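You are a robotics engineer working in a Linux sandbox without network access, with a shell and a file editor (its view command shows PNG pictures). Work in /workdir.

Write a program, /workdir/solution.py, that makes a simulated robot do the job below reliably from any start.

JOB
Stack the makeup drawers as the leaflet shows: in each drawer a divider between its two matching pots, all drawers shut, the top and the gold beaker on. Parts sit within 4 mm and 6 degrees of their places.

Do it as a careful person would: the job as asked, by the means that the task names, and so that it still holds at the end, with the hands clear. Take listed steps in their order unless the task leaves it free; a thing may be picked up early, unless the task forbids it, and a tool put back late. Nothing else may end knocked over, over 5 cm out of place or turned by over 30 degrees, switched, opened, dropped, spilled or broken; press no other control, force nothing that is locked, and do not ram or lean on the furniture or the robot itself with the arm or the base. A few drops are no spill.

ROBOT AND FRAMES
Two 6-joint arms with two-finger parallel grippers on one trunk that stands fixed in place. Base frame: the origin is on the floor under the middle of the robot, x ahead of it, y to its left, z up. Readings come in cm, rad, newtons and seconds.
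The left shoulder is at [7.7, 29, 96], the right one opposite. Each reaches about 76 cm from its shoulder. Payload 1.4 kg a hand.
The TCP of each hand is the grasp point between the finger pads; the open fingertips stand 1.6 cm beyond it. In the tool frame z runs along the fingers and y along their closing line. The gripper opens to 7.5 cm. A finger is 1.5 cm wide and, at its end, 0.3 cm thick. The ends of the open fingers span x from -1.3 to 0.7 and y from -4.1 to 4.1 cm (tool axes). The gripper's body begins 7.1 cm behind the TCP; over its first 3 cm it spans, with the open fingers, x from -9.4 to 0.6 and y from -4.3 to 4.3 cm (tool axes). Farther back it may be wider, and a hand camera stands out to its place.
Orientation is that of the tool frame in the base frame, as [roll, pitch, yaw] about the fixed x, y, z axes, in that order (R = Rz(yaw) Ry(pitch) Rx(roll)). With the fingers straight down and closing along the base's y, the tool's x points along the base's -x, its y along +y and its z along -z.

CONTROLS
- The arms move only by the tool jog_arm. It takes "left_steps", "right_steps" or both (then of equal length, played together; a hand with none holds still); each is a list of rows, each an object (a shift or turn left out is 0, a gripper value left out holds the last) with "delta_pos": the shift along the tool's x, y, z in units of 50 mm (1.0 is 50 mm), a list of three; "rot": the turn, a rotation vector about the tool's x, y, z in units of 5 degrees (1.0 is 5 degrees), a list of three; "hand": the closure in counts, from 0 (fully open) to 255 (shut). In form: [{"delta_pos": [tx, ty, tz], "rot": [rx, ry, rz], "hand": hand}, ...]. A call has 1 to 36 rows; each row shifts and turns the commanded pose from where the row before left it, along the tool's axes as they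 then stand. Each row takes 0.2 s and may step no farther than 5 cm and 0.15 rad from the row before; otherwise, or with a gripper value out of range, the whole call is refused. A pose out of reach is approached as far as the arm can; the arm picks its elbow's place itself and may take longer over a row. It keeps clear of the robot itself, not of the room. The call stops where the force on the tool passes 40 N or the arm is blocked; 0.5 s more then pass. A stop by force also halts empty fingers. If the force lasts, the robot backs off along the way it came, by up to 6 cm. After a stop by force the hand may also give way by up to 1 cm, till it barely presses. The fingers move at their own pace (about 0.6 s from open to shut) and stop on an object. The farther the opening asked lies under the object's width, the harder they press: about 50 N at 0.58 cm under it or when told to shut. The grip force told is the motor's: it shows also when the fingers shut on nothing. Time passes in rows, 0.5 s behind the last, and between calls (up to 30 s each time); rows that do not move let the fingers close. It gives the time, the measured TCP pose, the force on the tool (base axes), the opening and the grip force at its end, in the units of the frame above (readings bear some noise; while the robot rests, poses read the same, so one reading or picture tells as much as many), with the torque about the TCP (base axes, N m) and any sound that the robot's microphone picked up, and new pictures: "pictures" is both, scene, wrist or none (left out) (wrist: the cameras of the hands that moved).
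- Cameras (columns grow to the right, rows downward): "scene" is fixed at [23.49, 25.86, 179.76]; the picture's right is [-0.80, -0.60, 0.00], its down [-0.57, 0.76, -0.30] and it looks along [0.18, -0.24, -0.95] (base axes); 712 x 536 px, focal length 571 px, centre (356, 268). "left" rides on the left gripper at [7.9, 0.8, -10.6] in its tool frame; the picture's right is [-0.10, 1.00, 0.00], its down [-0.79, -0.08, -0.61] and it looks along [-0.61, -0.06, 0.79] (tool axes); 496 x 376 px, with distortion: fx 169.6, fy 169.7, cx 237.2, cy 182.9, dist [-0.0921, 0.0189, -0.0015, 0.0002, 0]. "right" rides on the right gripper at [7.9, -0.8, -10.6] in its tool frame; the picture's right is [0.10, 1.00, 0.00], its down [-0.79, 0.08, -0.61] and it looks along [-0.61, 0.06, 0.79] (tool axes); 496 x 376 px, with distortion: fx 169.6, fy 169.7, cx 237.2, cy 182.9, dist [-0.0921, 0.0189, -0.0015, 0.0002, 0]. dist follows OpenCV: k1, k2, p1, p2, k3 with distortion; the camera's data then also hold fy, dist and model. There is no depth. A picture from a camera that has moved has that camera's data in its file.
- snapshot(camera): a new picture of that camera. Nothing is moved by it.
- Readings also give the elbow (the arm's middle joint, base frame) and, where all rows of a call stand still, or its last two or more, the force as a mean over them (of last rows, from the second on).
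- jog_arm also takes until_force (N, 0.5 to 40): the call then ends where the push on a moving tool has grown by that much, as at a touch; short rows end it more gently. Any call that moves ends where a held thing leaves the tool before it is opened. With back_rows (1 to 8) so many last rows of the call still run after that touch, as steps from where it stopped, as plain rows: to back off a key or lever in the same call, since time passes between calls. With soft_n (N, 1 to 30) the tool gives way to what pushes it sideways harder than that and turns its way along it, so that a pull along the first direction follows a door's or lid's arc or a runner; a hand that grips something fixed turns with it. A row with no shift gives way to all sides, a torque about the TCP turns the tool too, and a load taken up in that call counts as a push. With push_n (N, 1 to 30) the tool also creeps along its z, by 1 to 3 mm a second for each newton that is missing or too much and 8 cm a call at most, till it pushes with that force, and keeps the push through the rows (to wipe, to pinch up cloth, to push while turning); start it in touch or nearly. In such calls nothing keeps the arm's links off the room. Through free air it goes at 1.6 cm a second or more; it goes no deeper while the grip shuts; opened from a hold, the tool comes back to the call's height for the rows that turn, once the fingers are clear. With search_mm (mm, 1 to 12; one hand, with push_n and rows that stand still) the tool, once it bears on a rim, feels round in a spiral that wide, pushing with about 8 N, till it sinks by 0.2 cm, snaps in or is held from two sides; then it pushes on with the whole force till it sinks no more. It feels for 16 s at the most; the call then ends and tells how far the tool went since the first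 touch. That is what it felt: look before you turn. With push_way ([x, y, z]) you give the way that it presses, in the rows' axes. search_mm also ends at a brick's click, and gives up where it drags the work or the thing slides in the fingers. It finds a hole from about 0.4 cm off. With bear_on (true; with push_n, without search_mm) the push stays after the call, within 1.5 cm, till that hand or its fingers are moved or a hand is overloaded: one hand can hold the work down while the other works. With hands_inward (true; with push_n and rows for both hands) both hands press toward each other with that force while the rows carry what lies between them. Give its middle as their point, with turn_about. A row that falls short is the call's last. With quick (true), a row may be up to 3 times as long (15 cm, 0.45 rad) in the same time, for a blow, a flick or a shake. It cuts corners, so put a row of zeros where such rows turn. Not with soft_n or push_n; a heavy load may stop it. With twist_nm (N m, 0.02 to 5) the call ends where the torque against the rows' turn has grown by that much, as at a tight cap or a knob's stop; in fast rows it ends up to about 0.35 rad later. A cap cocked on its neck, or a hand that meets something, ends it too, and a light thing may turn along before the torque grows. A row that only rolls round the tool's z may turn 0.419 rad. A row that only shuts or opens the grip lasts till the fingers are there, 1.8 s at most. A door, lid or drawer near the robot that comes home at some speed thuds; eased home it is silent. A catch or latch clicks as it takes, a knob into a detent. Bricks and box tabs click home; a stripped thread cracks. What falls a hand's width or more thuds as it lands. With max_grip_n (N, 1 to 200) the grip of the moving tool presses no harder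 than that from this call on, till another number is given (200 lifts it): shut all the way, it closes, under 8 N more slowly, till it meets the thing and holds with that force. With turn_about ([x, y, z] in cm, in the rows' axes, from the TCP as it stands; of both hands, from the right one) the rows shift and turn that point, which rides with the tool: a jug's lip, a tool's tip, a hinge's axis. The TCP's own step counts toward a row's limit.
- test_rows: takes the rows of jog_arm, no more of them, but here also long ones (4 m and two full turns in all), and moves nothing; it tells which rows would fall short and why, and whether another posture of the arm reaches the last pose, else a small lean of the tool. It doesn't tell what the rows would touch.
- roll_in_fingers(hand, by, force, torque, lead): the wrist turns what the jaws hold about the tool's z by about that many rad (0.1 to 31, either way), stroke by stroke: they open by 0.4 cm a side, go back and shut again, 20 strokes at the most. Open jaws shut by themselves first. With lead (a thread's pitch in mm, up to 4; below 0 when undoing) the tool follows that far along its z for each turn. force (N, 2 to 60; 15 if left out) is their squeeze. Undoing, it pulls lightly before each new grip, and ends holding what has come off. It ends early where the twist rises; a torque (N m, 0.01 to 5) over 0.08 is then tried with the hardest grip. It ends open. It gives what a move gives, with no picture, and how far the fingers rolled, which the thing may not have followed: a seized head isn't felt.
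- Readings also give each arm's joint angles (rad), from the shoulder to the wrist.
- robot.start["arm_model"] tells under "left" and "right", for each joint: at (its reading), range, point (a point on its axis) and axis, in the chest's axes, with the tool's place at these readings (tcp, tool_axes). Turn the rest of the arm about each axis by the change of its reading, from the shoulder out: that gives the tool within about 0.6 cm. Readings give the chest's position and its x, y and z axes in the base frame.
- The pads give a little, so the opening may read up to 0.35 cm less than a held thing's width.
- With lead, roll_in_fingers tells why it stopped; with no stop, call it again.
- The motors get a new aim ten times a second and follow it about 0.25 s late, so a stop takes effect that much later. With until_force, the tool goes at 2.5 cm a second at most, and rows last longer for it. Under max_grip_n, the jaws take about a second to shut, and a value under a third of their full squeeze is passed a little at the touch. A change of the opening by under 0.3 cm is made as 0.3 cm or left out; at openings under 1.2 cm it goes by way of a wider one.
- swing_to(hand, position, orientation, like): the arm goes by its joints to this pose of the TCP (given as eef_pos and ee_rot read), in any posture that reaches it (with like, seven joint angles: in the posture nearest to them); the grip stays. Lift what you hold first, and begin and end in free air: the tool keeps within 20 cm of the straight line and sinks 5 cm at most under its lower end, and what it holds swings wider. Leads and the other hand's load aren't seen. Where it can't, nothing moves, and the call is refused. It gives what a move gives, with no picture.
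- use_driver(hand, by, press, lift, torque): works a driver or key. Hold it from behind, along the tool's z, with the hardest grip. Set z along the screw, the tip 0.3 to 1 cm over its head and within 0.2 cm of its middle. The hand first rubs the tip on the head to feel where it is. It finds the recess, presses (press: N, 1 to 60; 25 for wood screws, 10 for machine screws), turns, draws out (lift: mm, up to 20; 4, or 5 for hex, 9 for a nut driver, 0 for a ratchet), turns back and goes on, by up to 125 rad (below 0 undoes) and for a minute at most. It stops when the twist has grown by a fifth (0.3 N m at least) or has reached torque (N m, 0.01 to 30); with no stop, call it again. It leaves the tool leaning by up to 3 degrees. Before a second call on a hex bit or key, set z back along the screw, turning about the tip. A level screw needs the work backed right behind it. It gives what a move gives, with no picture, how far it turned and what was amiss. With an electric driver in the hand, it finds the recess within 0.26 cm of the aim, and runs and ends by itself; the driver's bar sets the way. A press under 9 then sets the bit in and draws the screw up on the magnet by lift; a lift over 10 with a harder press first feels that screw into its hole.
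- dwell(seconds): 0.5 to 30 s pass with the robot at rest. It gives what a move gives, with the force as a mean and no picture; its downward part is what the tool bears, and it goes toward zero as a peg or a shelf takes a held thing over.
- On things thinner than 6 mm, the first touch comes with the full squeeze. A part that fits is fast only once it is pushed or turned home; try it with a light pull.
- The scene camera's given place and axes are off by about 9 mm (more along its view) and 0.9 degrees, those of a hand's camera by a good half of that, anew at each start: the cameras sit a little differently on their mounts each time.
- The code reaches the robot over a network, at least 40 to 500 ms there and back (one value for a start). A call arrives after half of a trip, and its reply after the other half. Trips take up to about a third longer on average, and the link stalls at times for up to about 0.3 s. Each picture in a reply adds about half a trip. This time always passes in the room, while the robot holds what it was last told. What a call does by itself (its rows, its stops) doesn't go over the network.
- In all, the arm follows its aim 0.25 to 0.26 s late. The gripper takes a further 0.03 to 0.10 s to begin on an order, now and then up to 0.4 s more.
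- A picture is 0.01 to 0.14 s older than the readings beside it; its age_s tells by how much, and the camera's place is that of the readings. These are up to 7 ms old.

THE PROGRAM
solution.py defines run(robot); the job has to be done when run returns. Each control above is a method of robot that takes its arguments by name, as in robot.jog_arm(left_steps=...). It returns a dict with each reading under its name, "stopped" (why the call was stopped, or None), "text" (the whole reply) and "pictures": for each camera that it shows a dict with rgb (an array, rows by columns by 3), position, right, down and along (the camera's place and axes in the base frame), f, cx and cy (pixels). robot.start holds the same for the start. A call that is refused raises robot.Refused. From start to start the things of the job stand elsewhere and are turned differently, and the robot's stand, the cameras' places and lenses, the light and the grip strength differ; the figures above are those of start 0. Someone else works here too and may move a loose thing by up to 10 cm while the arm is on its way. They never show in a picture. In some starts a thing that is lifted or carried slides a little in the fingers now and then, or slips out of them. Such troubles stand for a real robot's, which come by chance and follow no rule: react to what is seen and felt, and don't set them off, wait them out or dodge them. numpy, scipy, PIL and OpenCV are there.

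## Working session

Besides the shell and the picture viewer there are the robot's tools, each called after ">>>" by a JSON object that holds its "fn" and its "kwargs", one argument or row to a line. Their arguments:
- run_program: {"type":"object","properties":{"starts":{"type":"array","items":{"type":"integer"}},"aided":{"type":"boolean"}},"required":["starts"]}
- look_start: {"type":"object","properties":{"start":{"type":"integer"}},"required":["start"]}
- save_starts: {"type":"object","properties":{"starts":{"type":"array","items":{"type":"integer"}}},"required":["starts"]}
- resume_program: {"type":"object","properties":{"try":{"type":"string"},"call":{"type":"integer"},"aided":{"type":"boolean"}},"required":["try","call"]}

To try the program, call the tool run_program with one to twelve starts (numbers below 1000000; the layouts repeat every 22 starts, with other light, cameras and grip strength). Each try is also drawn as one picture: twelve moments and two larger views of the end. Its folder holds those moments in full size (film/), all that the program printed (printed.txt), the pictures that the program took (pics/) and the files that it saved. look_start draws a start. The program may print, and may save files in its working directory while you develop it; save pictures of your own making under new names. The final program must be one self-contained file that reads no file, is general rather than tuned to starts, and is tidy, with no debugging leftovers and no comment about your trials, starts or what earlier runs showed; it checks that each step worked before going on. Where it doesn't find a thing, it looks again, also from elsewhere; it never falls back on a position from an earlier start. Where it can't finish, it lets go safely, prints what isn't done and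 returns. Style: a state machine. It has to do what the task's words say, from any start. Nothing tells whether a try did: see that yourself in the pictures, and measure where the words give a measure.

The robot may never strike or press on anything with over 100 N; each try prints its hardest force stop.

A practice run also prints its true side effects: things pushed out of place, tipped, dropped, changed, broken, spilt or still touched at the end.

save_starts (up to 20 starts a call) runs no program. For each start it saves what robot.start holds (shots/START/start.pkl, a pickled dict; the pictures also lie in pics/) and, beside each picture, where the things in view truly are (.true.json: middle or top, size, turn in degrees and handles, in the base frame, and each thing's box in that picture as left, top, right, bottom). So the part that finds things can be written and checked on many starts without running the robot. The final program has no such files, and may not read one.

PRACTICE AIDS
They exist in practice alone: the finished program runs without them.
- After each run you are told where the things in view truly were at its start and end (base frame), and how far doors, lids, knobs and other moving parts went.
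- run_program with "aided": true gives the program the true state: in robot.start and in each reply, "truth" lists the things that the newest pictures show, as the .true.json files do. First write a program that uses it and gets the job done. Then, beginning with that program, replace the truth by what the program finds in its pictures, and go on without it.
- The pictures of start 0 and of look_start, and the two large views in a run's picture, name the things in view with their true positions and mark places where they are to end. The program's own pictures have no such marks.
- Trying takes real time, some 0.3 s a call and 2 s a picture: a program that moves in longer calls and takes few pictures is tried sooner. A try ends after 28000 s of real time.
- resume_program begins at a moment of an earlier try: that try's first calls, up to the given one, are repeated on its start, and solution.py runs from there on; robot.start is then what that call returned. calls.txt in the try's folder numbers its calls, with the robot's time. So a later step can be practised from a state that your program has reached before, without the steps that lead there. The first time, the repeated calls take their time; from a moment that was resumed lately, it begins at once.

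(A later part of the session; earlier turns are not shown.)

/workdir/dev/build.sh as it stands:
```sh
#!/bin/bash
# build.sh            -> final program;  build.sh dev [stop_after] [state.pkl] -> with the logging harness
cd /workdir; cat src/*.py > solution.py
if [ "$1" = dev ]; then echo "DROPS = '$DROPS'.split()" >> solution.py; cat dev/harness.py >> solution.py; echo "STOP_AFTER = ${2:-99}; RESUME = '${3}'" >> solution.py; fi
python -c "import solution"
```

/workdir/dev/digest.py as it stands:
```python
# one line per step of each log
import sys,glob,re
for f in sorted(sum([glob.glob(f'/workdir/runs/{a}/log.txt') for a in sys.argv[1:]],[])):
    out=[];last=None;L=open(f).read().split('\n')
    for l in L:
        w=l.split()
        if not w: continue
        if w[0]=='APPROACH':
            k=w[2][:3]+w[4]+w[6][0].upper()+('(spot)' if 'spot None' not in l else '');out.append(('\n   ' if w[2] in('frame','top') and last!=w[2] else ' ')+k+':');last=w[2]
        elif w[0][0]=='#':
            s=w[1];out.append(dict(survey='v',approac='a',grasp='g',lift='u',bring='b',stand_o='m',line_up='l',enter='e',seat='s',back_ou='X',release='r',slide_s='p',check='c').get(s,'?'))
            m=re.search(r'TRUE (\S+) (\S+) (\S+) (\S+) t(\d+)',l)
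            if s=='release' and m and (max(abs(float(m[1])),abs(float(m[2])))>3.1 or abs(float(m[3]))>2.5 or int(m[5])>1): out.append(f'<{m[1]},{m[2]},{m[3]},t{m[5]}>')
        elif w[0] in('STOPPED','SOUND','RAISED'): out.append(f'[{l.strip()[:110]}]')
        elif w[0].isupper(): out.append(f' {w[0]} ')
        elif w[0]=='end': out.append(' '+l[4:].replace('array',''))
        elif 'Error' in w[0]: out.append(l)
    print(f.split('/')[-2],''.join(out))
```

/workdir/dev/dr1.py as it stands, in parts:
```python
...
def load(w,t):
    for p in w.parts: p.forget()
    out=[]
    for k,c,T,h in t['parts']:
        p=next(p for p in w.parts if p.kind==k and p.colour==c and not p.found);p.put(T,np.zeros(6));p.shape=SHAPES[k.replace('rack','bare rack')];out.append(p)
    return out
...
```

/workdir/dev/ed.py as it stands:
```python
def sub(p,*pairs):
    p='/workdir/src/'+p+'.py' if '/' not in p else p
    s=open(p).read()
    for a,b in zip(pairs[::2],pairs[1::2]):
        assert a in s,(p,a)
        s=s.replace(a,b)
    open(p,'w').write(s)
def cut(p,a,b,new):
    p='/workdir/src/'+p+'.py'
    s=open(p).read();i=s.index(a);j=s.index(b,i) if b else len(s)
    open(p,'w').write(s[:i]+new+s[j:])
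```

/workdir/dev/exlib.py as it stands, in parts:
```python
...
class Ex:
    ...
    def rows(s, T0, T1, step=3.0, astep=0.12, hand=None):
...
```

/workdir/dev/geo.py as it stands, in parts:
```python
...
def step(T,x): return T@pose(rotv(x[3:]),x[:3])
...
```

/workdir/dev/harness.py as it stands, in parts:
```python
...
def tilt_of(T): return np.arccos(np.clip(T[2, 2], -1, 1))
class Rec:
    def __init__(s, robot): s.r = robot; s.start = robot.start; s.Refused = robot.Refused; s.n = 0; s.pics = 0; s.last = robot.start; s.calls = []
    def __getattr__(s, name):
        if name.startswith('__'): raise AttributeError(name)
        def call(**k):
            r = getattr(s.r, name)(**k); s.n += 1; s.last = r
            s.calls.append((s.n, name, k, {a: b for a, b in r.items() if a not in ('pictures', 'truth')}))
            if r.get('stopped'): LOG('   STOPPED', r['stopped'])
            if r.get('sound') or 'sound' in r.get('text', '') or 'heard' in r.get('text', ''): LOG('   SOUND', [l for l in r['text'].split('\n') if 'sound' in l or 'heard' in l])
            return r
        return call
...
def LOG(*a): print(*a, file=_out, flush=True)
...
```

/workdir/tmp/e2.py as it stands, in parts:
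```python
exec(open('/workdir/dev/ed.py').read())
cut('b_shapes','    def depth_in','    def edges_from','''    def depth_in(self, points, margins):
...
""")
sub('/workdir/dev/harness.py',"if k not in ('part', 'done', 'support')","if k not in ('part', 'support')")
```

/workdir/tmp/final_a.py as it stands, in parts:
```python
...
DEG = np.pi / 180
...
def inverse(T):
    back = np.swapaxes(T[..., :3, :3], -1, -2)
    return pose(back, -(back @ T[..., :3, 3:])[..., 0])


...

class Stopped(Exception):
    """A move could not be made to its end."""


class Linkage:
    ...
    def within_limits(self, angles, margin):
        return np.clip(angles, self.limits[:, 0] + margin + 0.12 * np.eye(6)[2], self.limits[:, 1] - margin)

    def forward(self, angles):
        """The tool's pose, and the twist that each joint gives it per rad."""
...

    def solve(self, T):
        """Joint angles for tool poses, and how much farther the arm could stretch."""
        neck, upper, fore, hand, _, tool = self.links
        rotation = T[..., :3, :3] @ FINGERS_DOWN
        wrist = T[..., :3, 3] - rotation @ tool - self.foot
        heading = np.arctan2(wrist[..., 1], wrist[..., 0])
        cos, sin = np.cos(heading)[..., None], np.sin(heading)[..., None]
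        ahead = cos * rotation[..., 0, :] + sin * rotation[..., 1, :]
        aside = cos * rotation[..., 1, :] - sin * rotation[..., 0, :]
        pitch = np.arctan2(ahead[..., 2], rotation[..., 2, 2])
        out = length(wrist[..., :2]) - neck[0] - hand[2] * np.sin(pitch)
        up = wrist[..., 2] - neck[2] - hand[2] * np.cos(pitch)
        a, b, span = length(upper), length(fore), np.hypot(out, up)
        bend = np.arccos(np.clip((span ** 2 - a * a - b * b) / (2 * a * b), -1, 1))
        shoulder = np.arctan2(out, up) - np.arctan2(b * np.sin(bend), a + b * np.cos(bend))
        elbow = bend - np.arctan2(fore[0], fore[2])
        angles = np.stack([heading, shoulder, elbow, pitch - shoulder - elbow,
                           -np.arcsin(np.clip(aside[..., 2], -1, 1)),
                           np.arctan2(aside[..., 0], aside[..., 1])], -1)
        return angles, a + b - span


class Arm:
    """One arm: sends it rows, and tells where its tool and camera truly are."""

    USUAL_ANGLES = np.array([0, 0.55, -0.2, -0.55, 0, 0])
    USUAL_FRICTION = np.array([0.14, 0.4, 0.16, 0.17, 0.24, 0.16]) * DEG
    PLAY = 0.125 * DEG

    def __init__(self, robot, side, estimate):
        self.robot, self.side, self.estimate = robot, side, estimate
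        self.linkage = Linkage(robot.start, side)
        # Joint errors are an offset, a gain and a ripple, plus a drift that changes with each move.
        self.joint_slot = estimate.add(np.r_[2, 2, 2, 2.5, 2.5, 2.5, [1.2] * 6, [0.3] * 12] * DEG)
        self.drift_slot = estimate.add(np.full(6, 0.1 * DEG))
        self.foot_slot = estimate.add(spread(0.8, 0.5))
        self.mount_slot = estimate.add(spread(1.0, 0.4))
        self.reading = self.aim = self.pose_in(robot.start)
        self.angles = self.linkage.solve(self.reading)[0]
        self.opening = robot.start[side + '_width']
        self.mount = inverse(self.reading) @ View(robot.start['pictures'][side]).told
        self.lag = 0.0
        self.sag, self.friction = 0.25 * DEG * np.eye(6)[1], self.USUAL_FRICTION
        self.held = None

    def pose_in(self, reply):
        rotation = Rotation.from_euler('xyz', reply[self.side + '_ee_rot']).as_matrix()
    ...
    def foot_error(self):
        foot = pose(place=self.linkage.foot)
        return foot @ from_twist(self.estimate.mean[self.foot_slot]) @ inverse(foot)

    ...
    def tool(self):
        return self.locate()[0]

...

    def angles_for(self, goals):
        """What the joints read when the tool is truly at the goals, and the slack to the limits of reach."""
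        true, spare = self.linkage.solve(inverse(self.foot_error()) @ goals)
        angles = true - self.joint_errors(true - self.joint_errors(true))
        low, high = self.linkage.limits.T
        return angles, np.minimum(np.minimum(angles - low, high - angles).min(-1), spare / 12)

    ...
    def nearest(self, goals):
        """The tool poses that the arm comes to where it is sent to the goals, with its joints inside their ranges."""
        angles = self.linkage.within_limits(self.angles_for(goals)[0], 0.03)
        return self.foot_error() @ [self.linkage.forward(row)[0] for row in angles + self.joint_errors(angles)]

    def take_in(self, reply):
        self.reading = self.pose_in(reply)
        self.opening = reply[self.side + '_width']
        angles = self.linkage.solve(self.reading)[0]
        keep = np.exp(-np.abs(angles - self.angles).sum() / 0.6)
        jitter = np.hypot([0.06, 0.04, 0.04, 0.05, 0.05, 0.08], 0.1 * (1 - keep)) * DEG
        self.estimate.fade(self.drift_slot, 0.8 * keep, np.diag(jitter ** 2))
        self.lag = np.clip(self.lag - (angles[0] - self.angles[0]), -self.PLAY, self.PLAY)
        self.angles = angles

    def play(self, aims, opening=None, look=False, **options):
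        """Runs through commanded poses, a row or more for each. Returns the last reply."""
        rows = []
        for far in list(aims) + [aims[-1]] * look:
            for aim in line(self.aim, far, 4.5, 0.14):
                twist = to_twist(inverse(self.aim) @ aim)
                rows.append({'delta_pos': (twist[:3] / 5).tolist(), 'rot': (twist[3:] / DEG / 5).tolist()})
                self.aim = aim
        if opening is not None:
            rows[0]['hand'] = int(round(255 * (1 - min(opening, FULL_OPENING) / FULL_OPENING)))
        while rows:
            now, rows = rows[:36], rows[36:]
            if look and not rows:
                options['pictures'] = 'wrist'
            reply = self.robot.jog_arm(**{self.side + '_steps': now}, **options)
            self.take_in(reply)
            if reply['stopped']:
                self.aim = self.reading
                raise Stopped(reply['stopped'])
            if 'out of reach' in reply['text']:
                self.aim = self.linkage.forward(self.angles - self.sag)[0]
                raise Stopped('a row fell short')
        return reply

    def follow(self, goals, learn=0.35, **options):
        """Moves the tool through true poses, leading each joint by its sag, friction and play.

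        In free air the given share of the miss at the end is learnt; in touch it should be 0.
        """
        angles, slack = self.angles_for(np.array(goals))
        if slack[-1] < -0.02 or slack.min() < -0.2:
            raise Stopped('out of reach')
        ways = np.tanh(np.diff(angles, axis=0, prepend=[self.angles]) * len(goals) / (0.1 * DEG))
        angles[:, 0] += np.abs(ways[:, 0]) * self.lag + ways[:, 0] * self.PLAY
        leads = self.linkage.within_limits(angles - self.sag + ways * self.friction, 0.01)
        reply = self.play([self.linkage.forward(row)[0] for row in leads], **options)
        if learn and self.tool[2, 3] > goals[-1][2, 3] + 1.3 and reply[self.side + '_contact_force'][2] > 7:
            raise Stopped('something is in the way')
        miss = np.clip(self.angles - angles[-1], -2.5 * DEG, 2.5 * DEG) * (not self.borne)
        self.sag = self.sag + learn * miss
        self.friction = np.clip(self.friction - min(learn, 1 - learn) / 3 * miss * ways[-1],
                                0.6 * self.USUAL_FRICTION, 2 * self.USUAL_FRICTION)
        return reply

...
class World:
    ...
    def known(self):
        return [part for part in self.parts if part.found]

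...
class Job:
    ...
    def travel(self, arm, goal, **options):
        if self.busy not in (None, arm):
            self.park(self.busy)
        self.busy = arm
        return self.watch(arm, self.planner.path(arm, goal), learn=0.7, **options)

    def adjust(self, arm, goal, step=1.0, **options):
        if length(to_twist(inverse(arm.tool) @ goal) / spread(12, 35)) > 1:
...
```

```bash
cd /workdir; cat > /tmp/e.py <<'E'
exec(open('/workdir/dev/ed.py').read())
sub('c_arm', '''    def solve(self, T):
        """Joint angles for tool poses, and how much farther the arm could stretch."""''',
'''    def solve(self, T, least_bend=0.0):
        """Joint angles for tool poses, and how much farther the arm could stretch."""''')
sub('c_arm', "/ (2 * a * b), -1, 1))\n        shoulder", "/ (2 * a * b), -1, np.cos(least_bend)))\n        shoulder")
sub('c_arm', '''    def angles_for(self, goals):''', '''    def angles_for(self, goals, least_bend=0.0):''')
sub('c_arm', "self.linkage.solve(inverse(self.foot_error()) @ goals)", "self.linkage.solve(inverse(self.foot_error()) @ goals, least_bend)")
sub('c_arm', '''        """The tool poses that the arm comes to where it is sent to the goals, with its joints inside their ranges."""
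        angles = self.linkage.within_limits(self.angles_for(goals)[0], 0.03)''',
'''        """The tool poses nearest to the goals with the joints inside their ranges and the elbow still bent."""
        angles = self.linkage.within_limits(self.angles_for(goals, self.LEAST_BEND)[0], 0.03)''')
sub('c_arm', '''    PLAY = 0.125 * DEG
''', '''    PLAY = 0.125 * DEG
    # On a stretched arm the joints' friction reads as a great force on the tool.
    LEAST_BEND = 0.33
''')
sub('c_arm', '''        self.opening = robot.start[side + '_width']
''', '''        self.opening, self.posture = robot.start[side + '_width'], robot.start[side + '_joint angles']
''')
sub('c_arm', '''        self.held = None

    def pose_in''', '''        self.held, self.astray = None, False

    def pose_in''')
sub('c_arm', '''        self.opening = reply[self.side + '_width']
''', '''        self.opening, self.posture = reply[self.side + '_width'], reply[self.side + '_joint angles']
''')
sub('c_arm', '''            if reply['stopped']:
                self.aim = self.reading
                raise Stopped(reply['stopped'])
            if 'out of reach' in reply['text']:
                self.aim = self.linkage.forward(self.angles - self.sag)[0]
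                raise Stopped('a row fell short')
        return reply
''', '''            if reply['stopped']:
                self.aim, self.astray = self.reading, True
                raise Stopped(reply['stopped'])
            if 'out of reach' in reply['text']:
                self.aim, self.astray = self.linkage.forward(self.angles - self.sag)[0], True
                raise Stopped('a row fell short')
        return reply

    def realign(self):
        """Commands the present pose outright. After a stop, the pose that rows count from is only roughly known."""
        self.aim = self.linkage.forward(self.angles - self.sag)[0]
        try:
            reply = self.robot.swing_to(hand=self.side, position=self.aim[:3, 3].tolist(), like=list(self.posture),
                                        orientation=Rotation.from_matrix(self.aim[:3, :3]).as_euler('xyz').tolist())
        except self.robot.Refused:
            return
        self.take_in(reply)
        self.astray = bool(reply['stopped'])
''')
sub('c_arm', "reply = self.play([self.linkage.forward(row)[0] for row in leads], **options)",
             "reply = self.play([self.linkage.forward(row)[0] for row in in_small_steps(leads, 0.15)], **options)")
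sub('c_arm', '''class Stopped(Exception):''', '''def in_small_steps(rows, step):
    """The rows, with more between them where a value would change by more than a step."""
    at = np.r_[0, np.cumsum(np.abs(np.diff(rows, axis=0)).max(1) // step + 1)]
    return np.column_stack([np.interp(np.arange(at[-1] + 1), at, column) for column in rows.T])


class Stopped(Exception):''')
sub('f_job', '''        self.busy = arm
        return self.watch''', '''        self.busy = arm
        if arm.astray:
            arm.realign()
        return self.watch''')
E
python /tmp/e.py; diff -r src tmp/src_final | grep -c '^<'; awk 'length>120' src/*.py; cat > solution.py <<'E'
def run(robot):
    s = robot.start
    print(s['stopped'], s['left_eef_pos'], s['left_joint angles'], s['left_contact_force'], s.get('stops so far'))
E
```

```text
33
```

>>> {"fn": "resume_program", "kwargs": {
  "try": "033_start4407",
  "call": 212
}}

```text
start 4407: the program ran to its end; ended at 720 s after 0 calls; force stops 2, the hardest at 40 N; side effects: none; picture: runs/037_start4407/film.png
truly, at the start (base frame, cm): drawer tower base middle [50.8, -4.6, 78.1], turned 142.0 degrees; makeup drawer middle [41.2, 30.3, 76.6], turned -91.0 degrees; drawer divider middle [44.2, -22.3, 76.7], turned -91.0 degrees; face balm pot middle [28.2, -20.9, 76.1], turned -91.0 degrees; face balm pot middle [35.1, -28.1, 76.1], turned -91.0 degrees; stacking frame middle [54.0, 12.5, 77.5], turned -91.0 degrees; makeup drawer middle [41.5, 12.8, 76.6], turned -91.0 degrees; drawer divider middle [44.1, -26.3, 76.7], turned -91.0 degrees; eye shadow pot middle [27.9, -34.9, 76.1], turned -91.0 degrees; eye shadow pot middle [34.4, -20.1, 76.1], turned 176.0 degrees; stacking frame middle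 [20.3, 15.0, 77.2], turned -70.0 degrees; makeup drawer middle [29.4, 30.5, 76.6], turned -91.0 degrees; drawer divider middle [44.0, -30.3, 76.7], turned -91.0 degrees; lip balm pot middle [28.1, -27.9, 76.1], turned -91.0 degrees; lip balm pot middle [34.9, -35.1, 76.1], turned -91.0 degrees; tower top middle [54.5, 29.9, 76.7], turned -91.0 degrees
truly, at the end (base frame, cm): drawer tower base middle [30.6, -5.4, 78.1], turned -90.0 degrees; makeup drawer middle [29.6, -5.5, 78.3], turned -90.0 degrees; drawer divider middle [30.4, -5.4, 78.4], turned -90.0 degrees; face balm pot middle [30.4, -8.3, 78.2], turned -19.0 degrees; face balm pot middle [30.3, -2.5, 78.2], turned -1.0 degrees; stacking frame middle [54.1, 12.4, 77.5], turned -91.0 degrees; makeup drawer middle [29.6, -5.3, 82.9], turned -90.0 degrees; drawer divider middle [30.4, -5.3, 83.0], turned -90.0 degrees; eye shadow pot middle [30.4, -8.2, 82.8], turned -4.0 degrees; eye shadow pot middle [30.5, -2.4, 82.8], turned -109.0 degrees; stacking frame middle [30.6, -5.3, 83.3], turned -90.0 degrees; makeup drawer middle [29.4, 30.5, 76.6], turned -91.0 degrees; drawer divider middle [44.0, -30.3, 76.7], turned -91.0 degrees; lip balm pot middle [28.1, -27.9, 76.1], turned -91.0 degrees; lip balm pot middle [34.9, -35.1, 76.1], turned -91.0 degrees; tower top middle [54.5, 29.9, 76.7], turned -91.0 degrees
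stopped in row 2 (left hand): the force on the tool passed its limit at 40 N (the readings are from after the stop); the commanded pose is now the measured one [57.41, 12.07, 82.09] [0.223, 1.258, 0.0, 0.499, 1.251, 0.958, -1.265] [2.9, -0.2, -2.6] 2, the hardest at 40 N
```

```bash
cd /workdir; cat > /tmp/e.py <<'E'
p='/workdir/dev/harness.py'; s=open(p).read()
s=s.replace('''            r = getattr(s.r, name)(**k); s.n += 1; s.last = r
''','''            key = [a for a in k if a.endswith('_steps')]; fake = False
            if STOPS and name == 'jog_arm' and STATE not in ('recover', 'release', 'finish') and len(k[key[0]]) > 2 and RNG.random() < STOPS:
                rows = k[key[0]]; fake = True
                k[key[0]] = rows[:RNG.integers(1, len(rows))] + [{'delta_pos': [0, 0, -0.1], 'rot': (RNG.normal(size=3) * (.1, .1, .4) * (STATE in ('approach', 'bring', 'survey'))).tolist()}]
            before = s.last
            try: r = getattr(s.r, name)(**k)
            except s.Refused as e: LOG('   REFUSED', name, str(e)[:150]); raise
            if fake: r = dict(r, stopped='injected')
            if name == 'swing_to':
                e = k['hand'] + '_eef_pos'; LOG('   SWING', np.array(r[e]) - k['position'], 'dt', round(r['t'] - before.get('t', 0), 1))
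            s.n += 1; s.last = r
''')
s=s.replace("class Rec:","RNG = np.random.default_rng(); STATE = 'survey'\nclass Rec:")
open(p,'w').write(s)
p='/workdir/dev/build.sh'; s=open(p).read()
s=s.replace('''echo "DROPS = '$DROPS'.split()"''','''echo "DROPS = '$DROPS'.split(); STOPS = ${STOPS:-0}"''')
open(p,'w').write(s)
E
python /tmp/e.py; STOPS=0.04 dev/build.sh dev; tail -2 solution.py; cat dev/dg.sh
```

```text
    pickle.dump((TRACE, REC.calls), open('trace.pkl', 'wb'))
STOP_AFTER = 99; RESUME = ''
#!/bin/bash
# digest without the steps that went plainly
python /workdir/dev/digest.py "$@" | sed -E 's/ ?[a-z]{3}[0-9]+[LR]:a{2,3}g{1,2}u{1,2}b(l{1,5}es{0,5}p{0,2}r|mmr)( |$)/ /g; s/ +/ /g' | awk '/^0/{printf "\n%s",$0;next}{printf "%s",$0}' | sed -E 's/ +/ /g' | cut -c1-${W:-600}; echo
```

>>> {"fn": "run_program", "kwargs": {
  "starts": [227,221,222,223,224,225],
  "aided": true
}}

```text
start 227: the program ran to its end; ended at 988 s after 294 calls; force stops 0; side effects: none; picture: runs/038_start227/film.png
truly, at the start (base frame, cm): drawer tower base middle [50.8, -4.6, 78.1], turned 142.0 degrees; makeup drawer middle [41.2, 30.3, 76.6], turned -91.0 degrees; drawer divider middle [44.2, -22.3, 76.7], turned -91.0 degrees; face balm pot middle [28.2, -20.9, 76.1], turned -91.0 degrees; face balm pot middle [35.1, -28.1, 76.1], turned -91.0 degrees; stacking frame middle [54.0, 12.5, 77.5], turned -91.0 degrees; makeup drawer middle [41.5, 12.8, 76.6], turned -91.0 degrees; drawer divider middle [44.1, -26.3, 76.7], turned -91.0 degrees; eye shadow pot middle [27.9, -34.9, 76.1], turned -91.0 degrees; eye shadow pot middle [34.4, -20.1, 76.1], turned 176.0 degrees; stacking frame middle [20.3, 15.0, 77.2], turned -70.0 degrees; makeup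 drawer middle [29.4, 30.5, 76.6], turned -91.0 degrees; drawer divider middle [44.0, -30.3, 76.7], turned -91.0 degrees; lip balm pot middle [28.1, -27.9, 76.1], turned -91.0 degrees; lip balm pot middle [34.9, -35.1, 76.1], turned -91.0 degrees; tower top middle [54.5, 29.9, 76.7], turned -91.0 degrees
truly, at the end (base frame, cm): drawer tower base middle [30.6, -6.1, 78.1], turned -90.0 degrees; makeup drawer middle [29.5, -6.1, 78.3], turned -90.0 degrees; stacking frame middle [30.6, -6.1, 83.3], turned -90.0 degrees; makeup drawer middle [29.6, -6.1, 82.9], turned -90.0 degrees; stacking frame middle [30.7, -6.0, 87.9], turned -90.0 degrees; makeup drawer middle [29.6, -6.1, 87.5], turned -90.0 degrees; tower top middle [30.7, -6.0, 91.7], turned -90.0 degrees; brush beaker middle [30.8, -2.8, 93.9], turned -63.0 degrees; divider holder middle [44.1, -26.1, 75.4], turned -92.0 degrees; red t-shirt middle [50.2, 51.4, 78.4], its own corners (two of the hem, then the upper outer ends) [[51.0, 42.0, 74.3], [48.4, 52.4, 74.2], [63.1, 43.3, 75.2], [44.3, 44.5, 74.1]], the middle of its top edge [53.4, 62.4, 74.5], 12% lying open; green felt board middle [41.1, -6.2, 74.4], turned -91.0 degrees

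start 221: the program ran to its end; ended at 912 s after 299 calls; force stops 0; side effects: none; picture: runs/038_start221/film.png
truly, at the start (base frame, cm): drawer tower base middle [59.4, -3.7, 78.1], turned -76.0 degrees; makeup drawer middle [50.0, 33.2, 76.6], turned -89.0 degrees; drawer divider middle [55.5, -19.2, 76.7], turned -89.0 degrees; face balm pot middle [39.5, -18.6, 76.1], turned -89.0 degrees; face balm pot middle [46.7, -25.4, 76.1], turned -89.0 degrees; stacking frame middle [63.7, 16.0, 77.5], turned -89.0 degrees; makeup drawer middle [52.8, 16.2, 76.6], turned -81.0 degrees; drawer divider middle [55.6, -23.2, 76.7], turned -89.0 degrees; eye shadow pot middle [39.8, -32.6, 76.1], turned -89.0 degrees; eye shadow pot middle [46.5, -18.4, 76.1], turned -89.0 degrees; stacking frame middle [32.8, 11.3, 77.4], turned 121.0 degrees; makeup drawer middle [38.2, 32.9, 76.6], turned -89.0 degrees; drawer divider middle [55.7, -27.2, 76.7], turned -89.0 degrees; lip balm pot middle [39.7, -25.6, 76.1], turned -89.0 degrees; lip balm pot middle [46.8, -32.4, 76.1], turned -89.0 degrees; tower top middle [63.3, 33.5, 76.7], turned -89.0 degrees
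truly, at the end (base frame, cm): drawer tower base middle [46.4, -4.5, 78.1], turned -90.0 degrees; makeup drawer middle [45.3, -4.5, 78.3], turned -90.0 degrees; drawer divider middle [46.3, -4.6, 87.6], turned -90.0 degrees; stacking frame middle [46.4, -4.5, 83.3], turned -90.0 degrees; makeup drawer middle [45.4, -4.6, 82.9], turned -90.0 degrees; drawer divider middle [46.2, -4.5, 83.0], turned -90.0 degrees; eye shadow pot middle [46.1, -1.6, 82.8], turned 11.0 degrees; eye shadow pot middle [46.2, -7.4, 82.8], turned -2.0 degrees; stacking frame middle [46.5, -4.6, 87.9], turned -90.0 degrees; makeup drawer middle [45.4, -4.7, 87.5], turned -90.0 degrees; drawer divider middle [46.2, -4.5, 78.4], turned -90.0 degrees; lip balm pot middle [46.1, -1.6, 87.4], turned -6.0 degrees; lip balm pot middle [46.1, -7.5, 87.4], turned 15.0 degrees; tower top middle [46.5, -4.6, 91.7], turned -90.0 degrees; brush beaker middle [46.5, -1.2, 93.9], turned -60.0 degrees; divider holder middle [55.6, -23.2, 75.4], turned -89.0 degrees

start 222: the program ran to its end; ended at 1079 s after 324 calls; force stops 0; side effects: none; picture: runs/038_start222/film.png
truly, at the start (base frame, cm): drawer tower base middle [56.8, -2.4, 78.1], turned 56.0 degrees; makeup drawer middle [50.7, 35.5, 76.6], turned -90.0 degrees; drawer divider middle [55.0, -17.0, 76.7], turned -90.0 degrees; face balm pot middle [39.0, -16.0, 76.1], turned -90.0 degrees; face balm pot middle [46.0, -23.0, 76.1], turned -90.0 degrees; stacking frame middle [64.0, 18.0, 77.5], turned -90.0 degrees; makeup drawer middle [51.5, 18.0, 76.6], turned -90.0 degrees; drawer divider middle [55.0, -21.0, 76.7], turned -90.0 degrees; eye shadow pot middle [39.0, -30.0, 76.1], turned -90.0 degrees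; eye shadow pot middle [46.0, -16.0, 76.1], turned -90.0 degrees; stacking frame middle [30.3, 13.6, 77.2], turned -115.0 degrees; makeup drawer middle [38.9, 35.5, 76.6], turned -90.0 degrees; drawer divider middle [55.0, -25.0, 76.7], turned -90.0 degrees; lip balm pot middle [39.0, -23.0, 76.1], turned -90.0 degrees; lip balm pot middle [46.0, -30.0, 76.1], turned -90.0 degrees; tower top middle [64.0, 35.5, 76.7], turned -90.0 degrees
truly, at the end (base frame, cm): drawer tower base middle [42.8, -1.4, 78.1], turned -90.0 degrees; makeup drawer middle [41.7, -1.4, 78.3], turned -89.0 degrees; drawer divider middle [42.5, -1.2, 87.6], turned -89.0 degrees; stacking frame middle [42.9, -1.3, 87.9], turned -89.0 degrees; makeup drawer middle [41.8, -1.3, 82.9], turned -90.0 degrees; drawer divider middle [42.5, -1.3, 83.0], turned -90.0 degrees; eye shadow pot middle [42.5, -4.3, 82.8], turned 0.0 degrees; eye shadow pot middle [42.6, 1.5, 82.8], turned -29.0 degrees; stacking frame middle [42.9, -1.3, 83.3], turned -89.0 degrees; makeup drawer middle [41.7, -1.2, 87.5], turned -89.0 degrees; drawer divider middle [42.6, -1.3, 78.4], turned -90.0 degrees; lip balm pot middle [42.6, -4.1, 87.4], turned -47.0 degrees; lip balm pot middle [42.5, 1.7, 87.4], turned 10.0 degrees; tower top middle [42.9, -1.3, 91.7], turned -89.0 degrees; brush beaker middle [43.0, 2.1, 93.9], turned -58.0 degrees; divider holder middle [55.0, -21.0, 75.4], turned -90.0 degrees

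start 223: the program ran to its end; ended at 963 s after 303 calls; force stops 0; side effects: none; picture: runs/038_start223/film.png
truly, at the start (base frame, cm): drawer tower base middle [60.6, 17.8, 78.1], turned 160.0 degrees; makeup drawer middle [50.6, 54.3, 76.6], turned -89.0 degrees; drawer divider middle [55.4, 1.8, 76.7], turned -89.0 degrees; face balm pot middle [39.4, 2.7, 76.1], turned -89.0 degrees; face balm pot middle [46.5, -4.3, 76.1], turned -89.0 degrees; stacking frame middle [39.3, 33.9, 77.5], turned -102.0 degrees; makeup drawer middle [51.6, 36.8, 76.6], turned -89.0 degrees; drawer divider middle [55.4, -2.2, 76.7], turned -89.0 degrees; eye shadow pot middle [39.5, -11.3, 76.1], turned -89.0 degrees; eye shadow pot middle [45.7, 3.7, 76.1], turned -42.0 degrees; stacking frame middle [32.0, 16.9, 77.3], turned -61.0 degrees; makeup drawer middle [38.8, 54.2, 76.6], turned -89.0 degrees; drawer divider middle [55.5, -6.2, 76.7], turned -89.0 degrees; lip balm pot middle [39.5, -4.3, 76.1], turned -89.0 degrees; lip balm pot middle [46.5, -11.3, 76.1], turned -89.0 degrees; tower top middle [63.8, 50.5, 76.7], turned -91.0 degrees
truly, at the end (base frame, cm): drawer tower base middle [52.8, 18.0, 78.1], turned -165.0 degrees; makeup drawer middle [52.5, 19.0, 78.3], turned -165.0 degrees; stacking frame middle [52.8, 18.0, 83.3], turned -165.0 degrees; makeup drawer middle [52.4, 19.1, 82.9], turned -165.0 degrees; stacking frame middle [52.8, 17.9, 87.9], turned -164.0 degrees; makeup drawer middle [52.5, 19.0, 87.5], turned -165.0 degrees; tower top middle [52.7, 17.9, 91.7], turned -164.0 degrees; brush beaker middle [55.9, 18.7, 93.9], turned -112.0 degrees; green felt board middle [51.8, 17.8, 74.4], turned -89.0 degrees

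start 224: the program ran to its end; ended at 1042 s after 281 calls; force stops 0; side effects: none; picture: runs/038_start224/film.png
truly, at the start (base frame, cm): drawer tower base middle [51.8, 1.7, 78.1], turned 165.0 degrees; makeup drawer middle [47.7, 30.9, 76.6], turned -79.0 degrees; drawer divider middle [51.3, -17.8, 76.7], turned -90.0 degrees; face balm pot middle [35.3, -16.7, 76.1], turned -90.0 degrees; face balm pot middle [42.3, -23.8, 76.1], turned -90.0 degrees; stacking frame middle [60.5, 17.1, 77.5], turned -90.0 degrees; makeup drawer middle [48.0, 17.2, 76.6], turned -90.0 degrees; drawer divider middle [51.3, -21.8, 76.7], turned -90.0 degrees; eye shadow pot middle [35.2, -30.7, 76.1], turned -90.0 degrees; eye shadow pot middle [42.3, -16.8, 76.1], turned -90.0 degrees; stacking frame middle [33.4, 16.4, 77.5], turned 81.0 degrees; makeup drawer middle [35.5, 34.8, 76.6], turned -90.0 degrees; drawer divider middle [51.3, -25.8, 76.7], turned -90.0 degrees; lip balm pot middle [35.3, -23.7, 76.1], turned -90.0 degrees; lip balm pot middle [42.2, -30.8, 76.1], turned -90.0 degrees; tower top middle [60.6, 34.6, 76.7], turned -90.0 degrees
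truly, at the end (base frame, cm): drawer tower base middle [44.0, -2.1, 78.1], turned -105.0 degrees; makeup drawer middle [43.0, -1.9, 78.3], turned -105.0 degrees; stacking frame middle [44.1, -2.0, 87.9], turned -105.0 degrees; makeup drawer middle [43.0, -1.8, 82.9], turned -105.0 degrees; drawer divider middle [43.8, -2.0, 83.0], turned -105.0 degrees; stacking frame middle [44.0, -2.0, 83.3], turned -105.0 degrees; makeup drawer middle [43.1, -1.7, 87.5], turned -105.0 degrees; tower top middle [44.1, -2.1, 91.7], turned -105.0 degrees; brush beaker middle [45.0, 1.2, 93.9], turned 124.0 degrees; divider holder middle [51.3, -21.7, 75.4], turned -91.0 degrees; red t-shirt middle [55.3, 56.4, 78.4], its own corners (two of the hem, then the upper outer ends) [[56.0, 47.0, 74.3], [53.4, 57.4, 74.2], [68.1, 48.3, 75.2], [49.3, 49.5, 74.1]], the middle of its top edge [58.4, 67.4, 74.5], 12% lying open

start 225: the program ran to its end; ended at 1054 s after 307 calls; force stops 0; side effects: none; picture: runs/038_start225/film.png
truly, at the start (base frame, cm): drawer tower base middle [61.1, -0.5, 78.1], turned 133.0 degrees; makeup drawer middle [50.7, 35.5, 76.6], turned -90.0 degrees; drawer divider middle [55.0, -17.0, 76.7], turned -90.0 degrees; face balm pot middle [39.0, -16.0, 76.1], turned -90.0 degrees; face balm pot middle [46.0, -23.0, 76.1], turned -90.0 degrees; stacking frame middle [64.0, 18.0, 77.5], turned -90.0 degrees; makeup drawer middle [51.5, 18.0, 76.6], turned -90.0 degrees; drawer divider middle [55.0, -21.0, 76.7], turned -90.0 degrees; eye shadow pot middle [39.0, -30.0, 76.1], turned -90.0 degrees; eye shadow pot middle [46.0, -16.0, 76.1], turned -90.0 degrees; stacking frame middle [32.1, 14.6, 77.3], turned -122.0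 degrees; makeup drawer middle [38.9, 35.5, 76.6], turned -90.0 degrees; drawer divider middle [55.0, -25.0, 76.7], turned -90.0 degrees; lip balm pot middle [39.0, -23.0, 76.1], turned -90.0 degrees; lip balm pot middle [46.0, -30.0, 76.1], turned -90.0 degrees; tower top middle [64.0, 35.5, 76.7], turned -90.0 degrees
truly, at the end (base frame, cm): drawer tower base middle [44.6, -2.0, 78.1], turned -165.0 degrees; makeup drawer middle [44.4, -1.0, 78.3], turned -165.0 degrees; stacking frame middle [44.5, -2.1, 87.9], turned -165.0 degrees; makeup drawer middle [44.3, -1.0, 82.9], turned -165.0 degrees; stacking frame middle [44.6, -2.0, 83.3], turned -165.0 degrees; makeup drawer middle [44.3, -1.0, 87.5], turned -165.0 degrees; tower top middle [44.6, -2.0, 91.7], turned -165.0 degrees; brush beaker middle [47.8, -1.2, 93.9], turned -43.0 degrees; divider holder middle [55.0, -20.9, 75.4], turned -90.0 degrees
```

```bash
cd /workdir; grep -hc injected runs/038*/log.txt | tr '\n' ' '; echo; grep -h -E 'SWING|REFUSED' runs/038*/log.txt | sed 's/ \+/ /g' | awk '{printf "%s;", $0}' | sed 's/SWING//g' | cut -c1-2500; echo; for d in runs/038*; do grep -oE 'off-?[0-9.]+' $d/log.txt | cut -c4- | sort -n | awk '{a[NR]=$1} END{printf "%s %s %s %s | ", a[1], a[int(NR/2)], a[int(NR*.97)], a[NR]}'; done; echo; cat runs/038*/printed.txt | head; W=520 dev/dg.sh '038*' | sed -E 's/div[0-9]+[LR]:a+g+ubl+eesr ?//g; s/pot[0-9]+[LR]:aagubles+r ?//g; s/ FINISH cpu [0-9]+ site//; s/v{8,}//'
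```

```text
6 22 20 6 18 12 
  [-0.23 0.15 -0.54] dt 1.1;  [ 0.07 -0.12 -0.42] dt 1.1;  [-0.14 0.09 -0.09] dt 1.2;  [ 0.16 -0.08 0.05] dt 1.0;  [-0.13 -0.07 -0.1 ] dt 0.9;  [-0.34 -0.09 -0.31] dt 1.2;  [-0.09 -0.03 -0.03] dt 1.4;  [-0.1 0.04 -0.02] dt 1.3;  [-0.08 0.04 -0.17] dt 1.3;  [-0.45 0.34 -0.56] dt 1.2;  [-0.11 -0.11 0.06] dt 1.9;  [-0.09 -0.08 -0.1 ] dt 1.7;  [-0.01 0.01 0.08] dt 0.9;  [-0.21 0.03 -0.15] dt 1.2;  [ 0.05 -0.03 -0. ] dt 71.3;  [-0.01 0.07 0.02] dt 0.8;  [-0.01 0.02 0.16] dt 0.9;  [-0.05 0.04 -0.03] dt 1.3;  [ 0.06 0.18 -0.14] dt 1.7;  [ 0.01 -0. -0.02] dt 1.3;  [-0.13 -0.03 -0. ] dt 1.3;  [-0.1 -0.04 -0.17] dt 1.2;  [-0.07 -0.08 0.13] dt 1.2;  [-0. 0.05 -0.17] dt 1.3;  [ 0.06 -0.05 -0.04] dt 76.6;  [-0.12 0.05 -0.38] dt 1.6;  [-0.01 0.07 -0.05] dt 1.7;  [-0.1 -0.04 -0.24] dt 1.8;  [-0.07 0.04 -0.92] dt 5.3;  [-0.08 -0.02 -0.17] dt 1.4;  [-0.06 -0.06 -0.28] dt 1.4;  [ 0.11 0.03 -0.05] dt 1.0;  [-0.19 0.08 -0.4 ] dt 1.4;  [-0.17 0.19 -0.35] dt 1.4;  [-0.05 0.12 -0.37] dt 1.4;  [-0.05 -0.04 -0.18] dt 1.5;  [-0.03 -0.09 -0.06] dt 1.3;  [-0.19 0.07 -0.03] dt 1.3;  [ 0.14 -0.05 0.04] dt 1.0;  [ 0.1 -0.05 -0.13] dt 1.5;  [-0.04 -0.04 -0.31] dt 1.5;  [-0.11 0.01 -0.03] dt 1.9;  [-0.04 0.03 -0.4 ] dt 1.4;  [-0.03 0.15 -0.28] dt 1.5;

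-4.0 -0.1 0.6 1.2 | -4.2 -0.1 0.5 1.4 | -3.6 0.1 0.6 1.1 | -3.2 -0.0 0.5 0.7 | -4.6 -0.0 0.6 1.1 | -2.6 -0.1 0.5 0.9 | 

038_start221  dra2L:aagub FIND_TOWER ???lll[STOPPED injected][RAISED injected] RECOVER ? SWING b FIND_TOWER ???llespr pot2R:aagublllesssssssssr fra6L:aagublllllller pot7R:aaagublll[STOPPED injected][RAISED injected] RECOVER ? SWING blllesssssssr pot7R:aagubllesssssssr fra10R:aag[STOPPED injected][RAISED injected] RECOVER ? SWING bllllller (([45., -4.]), -90)
038_start222  bas0R(spot):a[STOPPED injected][RAISED injected] RECOVER ? bas0L(spot):aaguubmmr bas0L:[STOPPED injected][RAISED injected] RECOVER ? bas0R: SWING aagguubmmr dra2L: SWING a dra2L:aagublle[STOPPED injected][RAISED injected] RECOVER ? SWING bllespr div7R:aagubllee[STOPPED injected][RAISED injected] RECOVER ? SWING bllleX[STOPPED injected][RAISED injected] RECOVER ? SWING bll[STOPPED injected][RAISED injected] RECOVER ? SWING bleesr pot7R:aagublllllessssssssr fra10L:aaagub[STOPPED
038_start223 vvvv[STOPPED injected][RAISED injected] RECOVER ? SWING vvvv[STOPPED injected][RAISED injected] RECOVER ?vv SWING vv[STOPPED injected][RAISED injected] RECOVER ?vv SWING vvvvvv dra2L:[STOPPED injected][RAISED injected] RECOVER ? dra2L: SWING aagubllespr pot7L:a[STOPPED injected][RAISED injected] RECOVER ? pot7L: SWING aagu[STOPPED injected][RAISED injected] RECOVER ? SWING blessr fra10L:aagublllllller pot11L:aagubl[STOPPED injected][RAISED inject
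038_start224 vvvvv[RAISED a row fell short] RECOVER ? SWING  dra2L:aagub[STOPPED injected][RAISED injected] RECOVER ? SWING blllespr pot2R:aagu[STOPPED injected][RAISED injected] RECOVER ? SWING blessssr div7R:aagubllleXlleesr top15L:aaagubllllller bea16R:aagub[STOPPED injected][RAISED injected] RECOVER ? SWING blller (([43.5, -2. ]), -105)
038_start225  bas0L(spot):aaaguu[STOPPED stopped in row 4 (left hand): the held thing left the tool; the commanded pose is now the measured one][RAISED stopped in row 4 (left hand): the held t] RECOVER FIND_DROPPED ? bas0L: SWING aaguubmmr pot2R:aagub[STOPPED injected][RAISED injected] RECOVER ? SWING blessssssr pot2R:aagub[STOPPED injected][RAISED injected] RECOVER ? SWING blessssr fra6L:aaa[STOPPED injected][RAISED injected] RECOVER ? dra6L: SWING aagubl[STOPPED injected][RAISED injecte
038_start227 [STOPPED injected][RAISED injected] RECOVER ?vvvv SWING vvvv div2R:[STOPPED injected][RAISED injected] RECOVER ? div2R: SWING aagubleesr div7R:aagubl[STOPPED injected][RAISED injected] RECOVER ? SWING blleesr pot7R:a[STOPPED injected][RAISED injected] RECOVER ? pot7R: SWING aaagubllessssr fra10L:aagu SET_ASIDE bmmr dra11L:aaagu[STOPPED injected][RAISED injected] RECOVER ? SWING bllespr div11R:aagublleXlleesr pot11R:aagubllessssssr bea16R:aagublll[STOPPED injected][RAISED injected] RECOVER ? SWING bllll
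```

```bash
cd /workdir; grep -h -B2 -A2 -E 'off-[2-4]' runs/038_start22[17]/log.txt | cut -c1-130 | head -24; grep -B3 -A4 'fell short' runs/038_start224/log.txt | cut -c1-150; python - <<'E'
import pickle,re
tr,calls=pickle.load(open('/workdir/runs/038_start224/trace.pkl','rb'))
for n,name,k,r in calls:
    if 'out of reach' in r.get('text',''): print(n,[len(v) for a,v in k.items() if a.endswith('steps')],list(k),r.get('left_joint angles'),r.get('right_joint angles'),[l for l in r['text'].split('\n') if 'out of reach' in l])
E
```

```text
 #17 approac r w2.81 Fz1 off0.6 T@g 1.2 0.6 35.7/-0.0 0.1 -0.0 | ba*49
 #18 grasp r w2.81 Fz1 off0.6 T@g 0.8 -0.1 -0.1/0.1 0.0 0.0 | ba*49
 #20 lift r w1.18 Fz-6 off-2.9 P@g -0.1 112.9 5.4/-4.0 -1.5 13.4 hand -0.7 -0.1 -0.8/-0.0 -0.2 0.2 | ba*54
 #21 lift r w1.18 Fz-8 off-4.0 P@g 7.1 102.3 18.8/-6.2 -2.9 13.6 hand -0.6 -0.2 -0.8/-0.0 -0.1 0.2 | ba*48
 #22 bring r w1.18 Fz-5 off-2.3 P@g 4.9 -7.5 16.3/-1.9 -1.4 0.7 hand -0.6 -0.2 -1.0/0.1 0.1 0.2 | ba*54 ra34 di34 di29
 #23 stand_o r w1.18 Fz-4 off-2.3 P@g 1.5 -1.6 9.8/-0.4 -0.2 0.1 | ba*55 di32 di33
 #24 stand_o r w1.18 Fz2 off-1.7 P@g 0.1 -0.4 0.6/-0.1 -0.0 0.0 | ba*53 di34
 #26 release r w2.29 Fz-2 off-0.4 P@g 0.1 -0.3 0.3/-0.2 -0.1 0.1 | ba*52 ra33 di33
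--
 #22 approac r w2.20 Fz0 off0.5 T@g -0.3 0.4 35.6/0.1 -0.0 -0.3 | ba*59
 #23 grasp r w2.20 Fz1 off0.5 T@g -0.5 -0.2 0.6/-0.3 0.2 -0.0 | ba*57
 #25 lift r w0.58 Fz-7 off-2.6 P@g -3.5 186.4 8.6/0.6 -6.2 -128.0 hand 0.4 0.3 -0.1/0.3 0.3 0.2 | ba*60
 #26 lift r w0.58 Fz-8 off-2.6 P@g -3.4 185.6 30.0/0.7 -6.5 -127.9 hand 0.3 0.3 -0.1/0.4 0.3 0.2 | ba*56
 #27 bring r w0.58 Fz-5 off-0.9 P@g 2.2 8.7 23.8/1.9 -0.5 -0.6 hand 0.3 0.4 -0.1/0.4 0.1 0.2 | ba*59
 #28 stand_o r w0.58 Fz-5 off-0.9 P@g -0.4 3.4 9.6/0.6 0.2 0.2 | ba*59
 #7 survey r w7.51 Fz-1 off0.1 | po62
 #8 survey r w7.51 Fz1 off0.1 | ra48 po63 di57 di61 di60
 #9 survey r w7.51 Fz-0 off0.1 | ba55 po58 po52 dr53 po50 po42 di39
   RAISED a row fell short
RECOVER 
 #12 recover l w7.51 Fz-2 off-0.0 | 
   SWING [ 0.06 -0.05 -0.04] dt 76.6
 #17 survey l w7.51 Fz-0 off-0.0 | fr60 dr55 dr62 dr53
11 [15] ['left_steps', 'pictures'] [-0.288, -0.541, 0.0, 2.412, 0.873, 1.55, 0.016] [-0.447, -0.452, 0.0, 2.236, 1.159, 1.566, -0.045] ["left hand out of reach, approached as far as the arm can: row 8 (row 8: the arm would meet the robot's body; short by 0.3 cm and 0.017 rad)"]
```

```bash
cd /workdir; dev/build.sh; cp solution.py tmp/final_b.py; rm -rf tmp/src_b; cp -r src tmp/src_b; md5sum solution.py; wc -l solution.py; grep -nE 'open\(|pickle|truth|print\(' solution.py
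```

```text
2308f384178a681ff4bcca462999c8e5  solution.py
2096 solution.py
2091:            print('Not done:', ', '.join(map(str, self.undone())))
```

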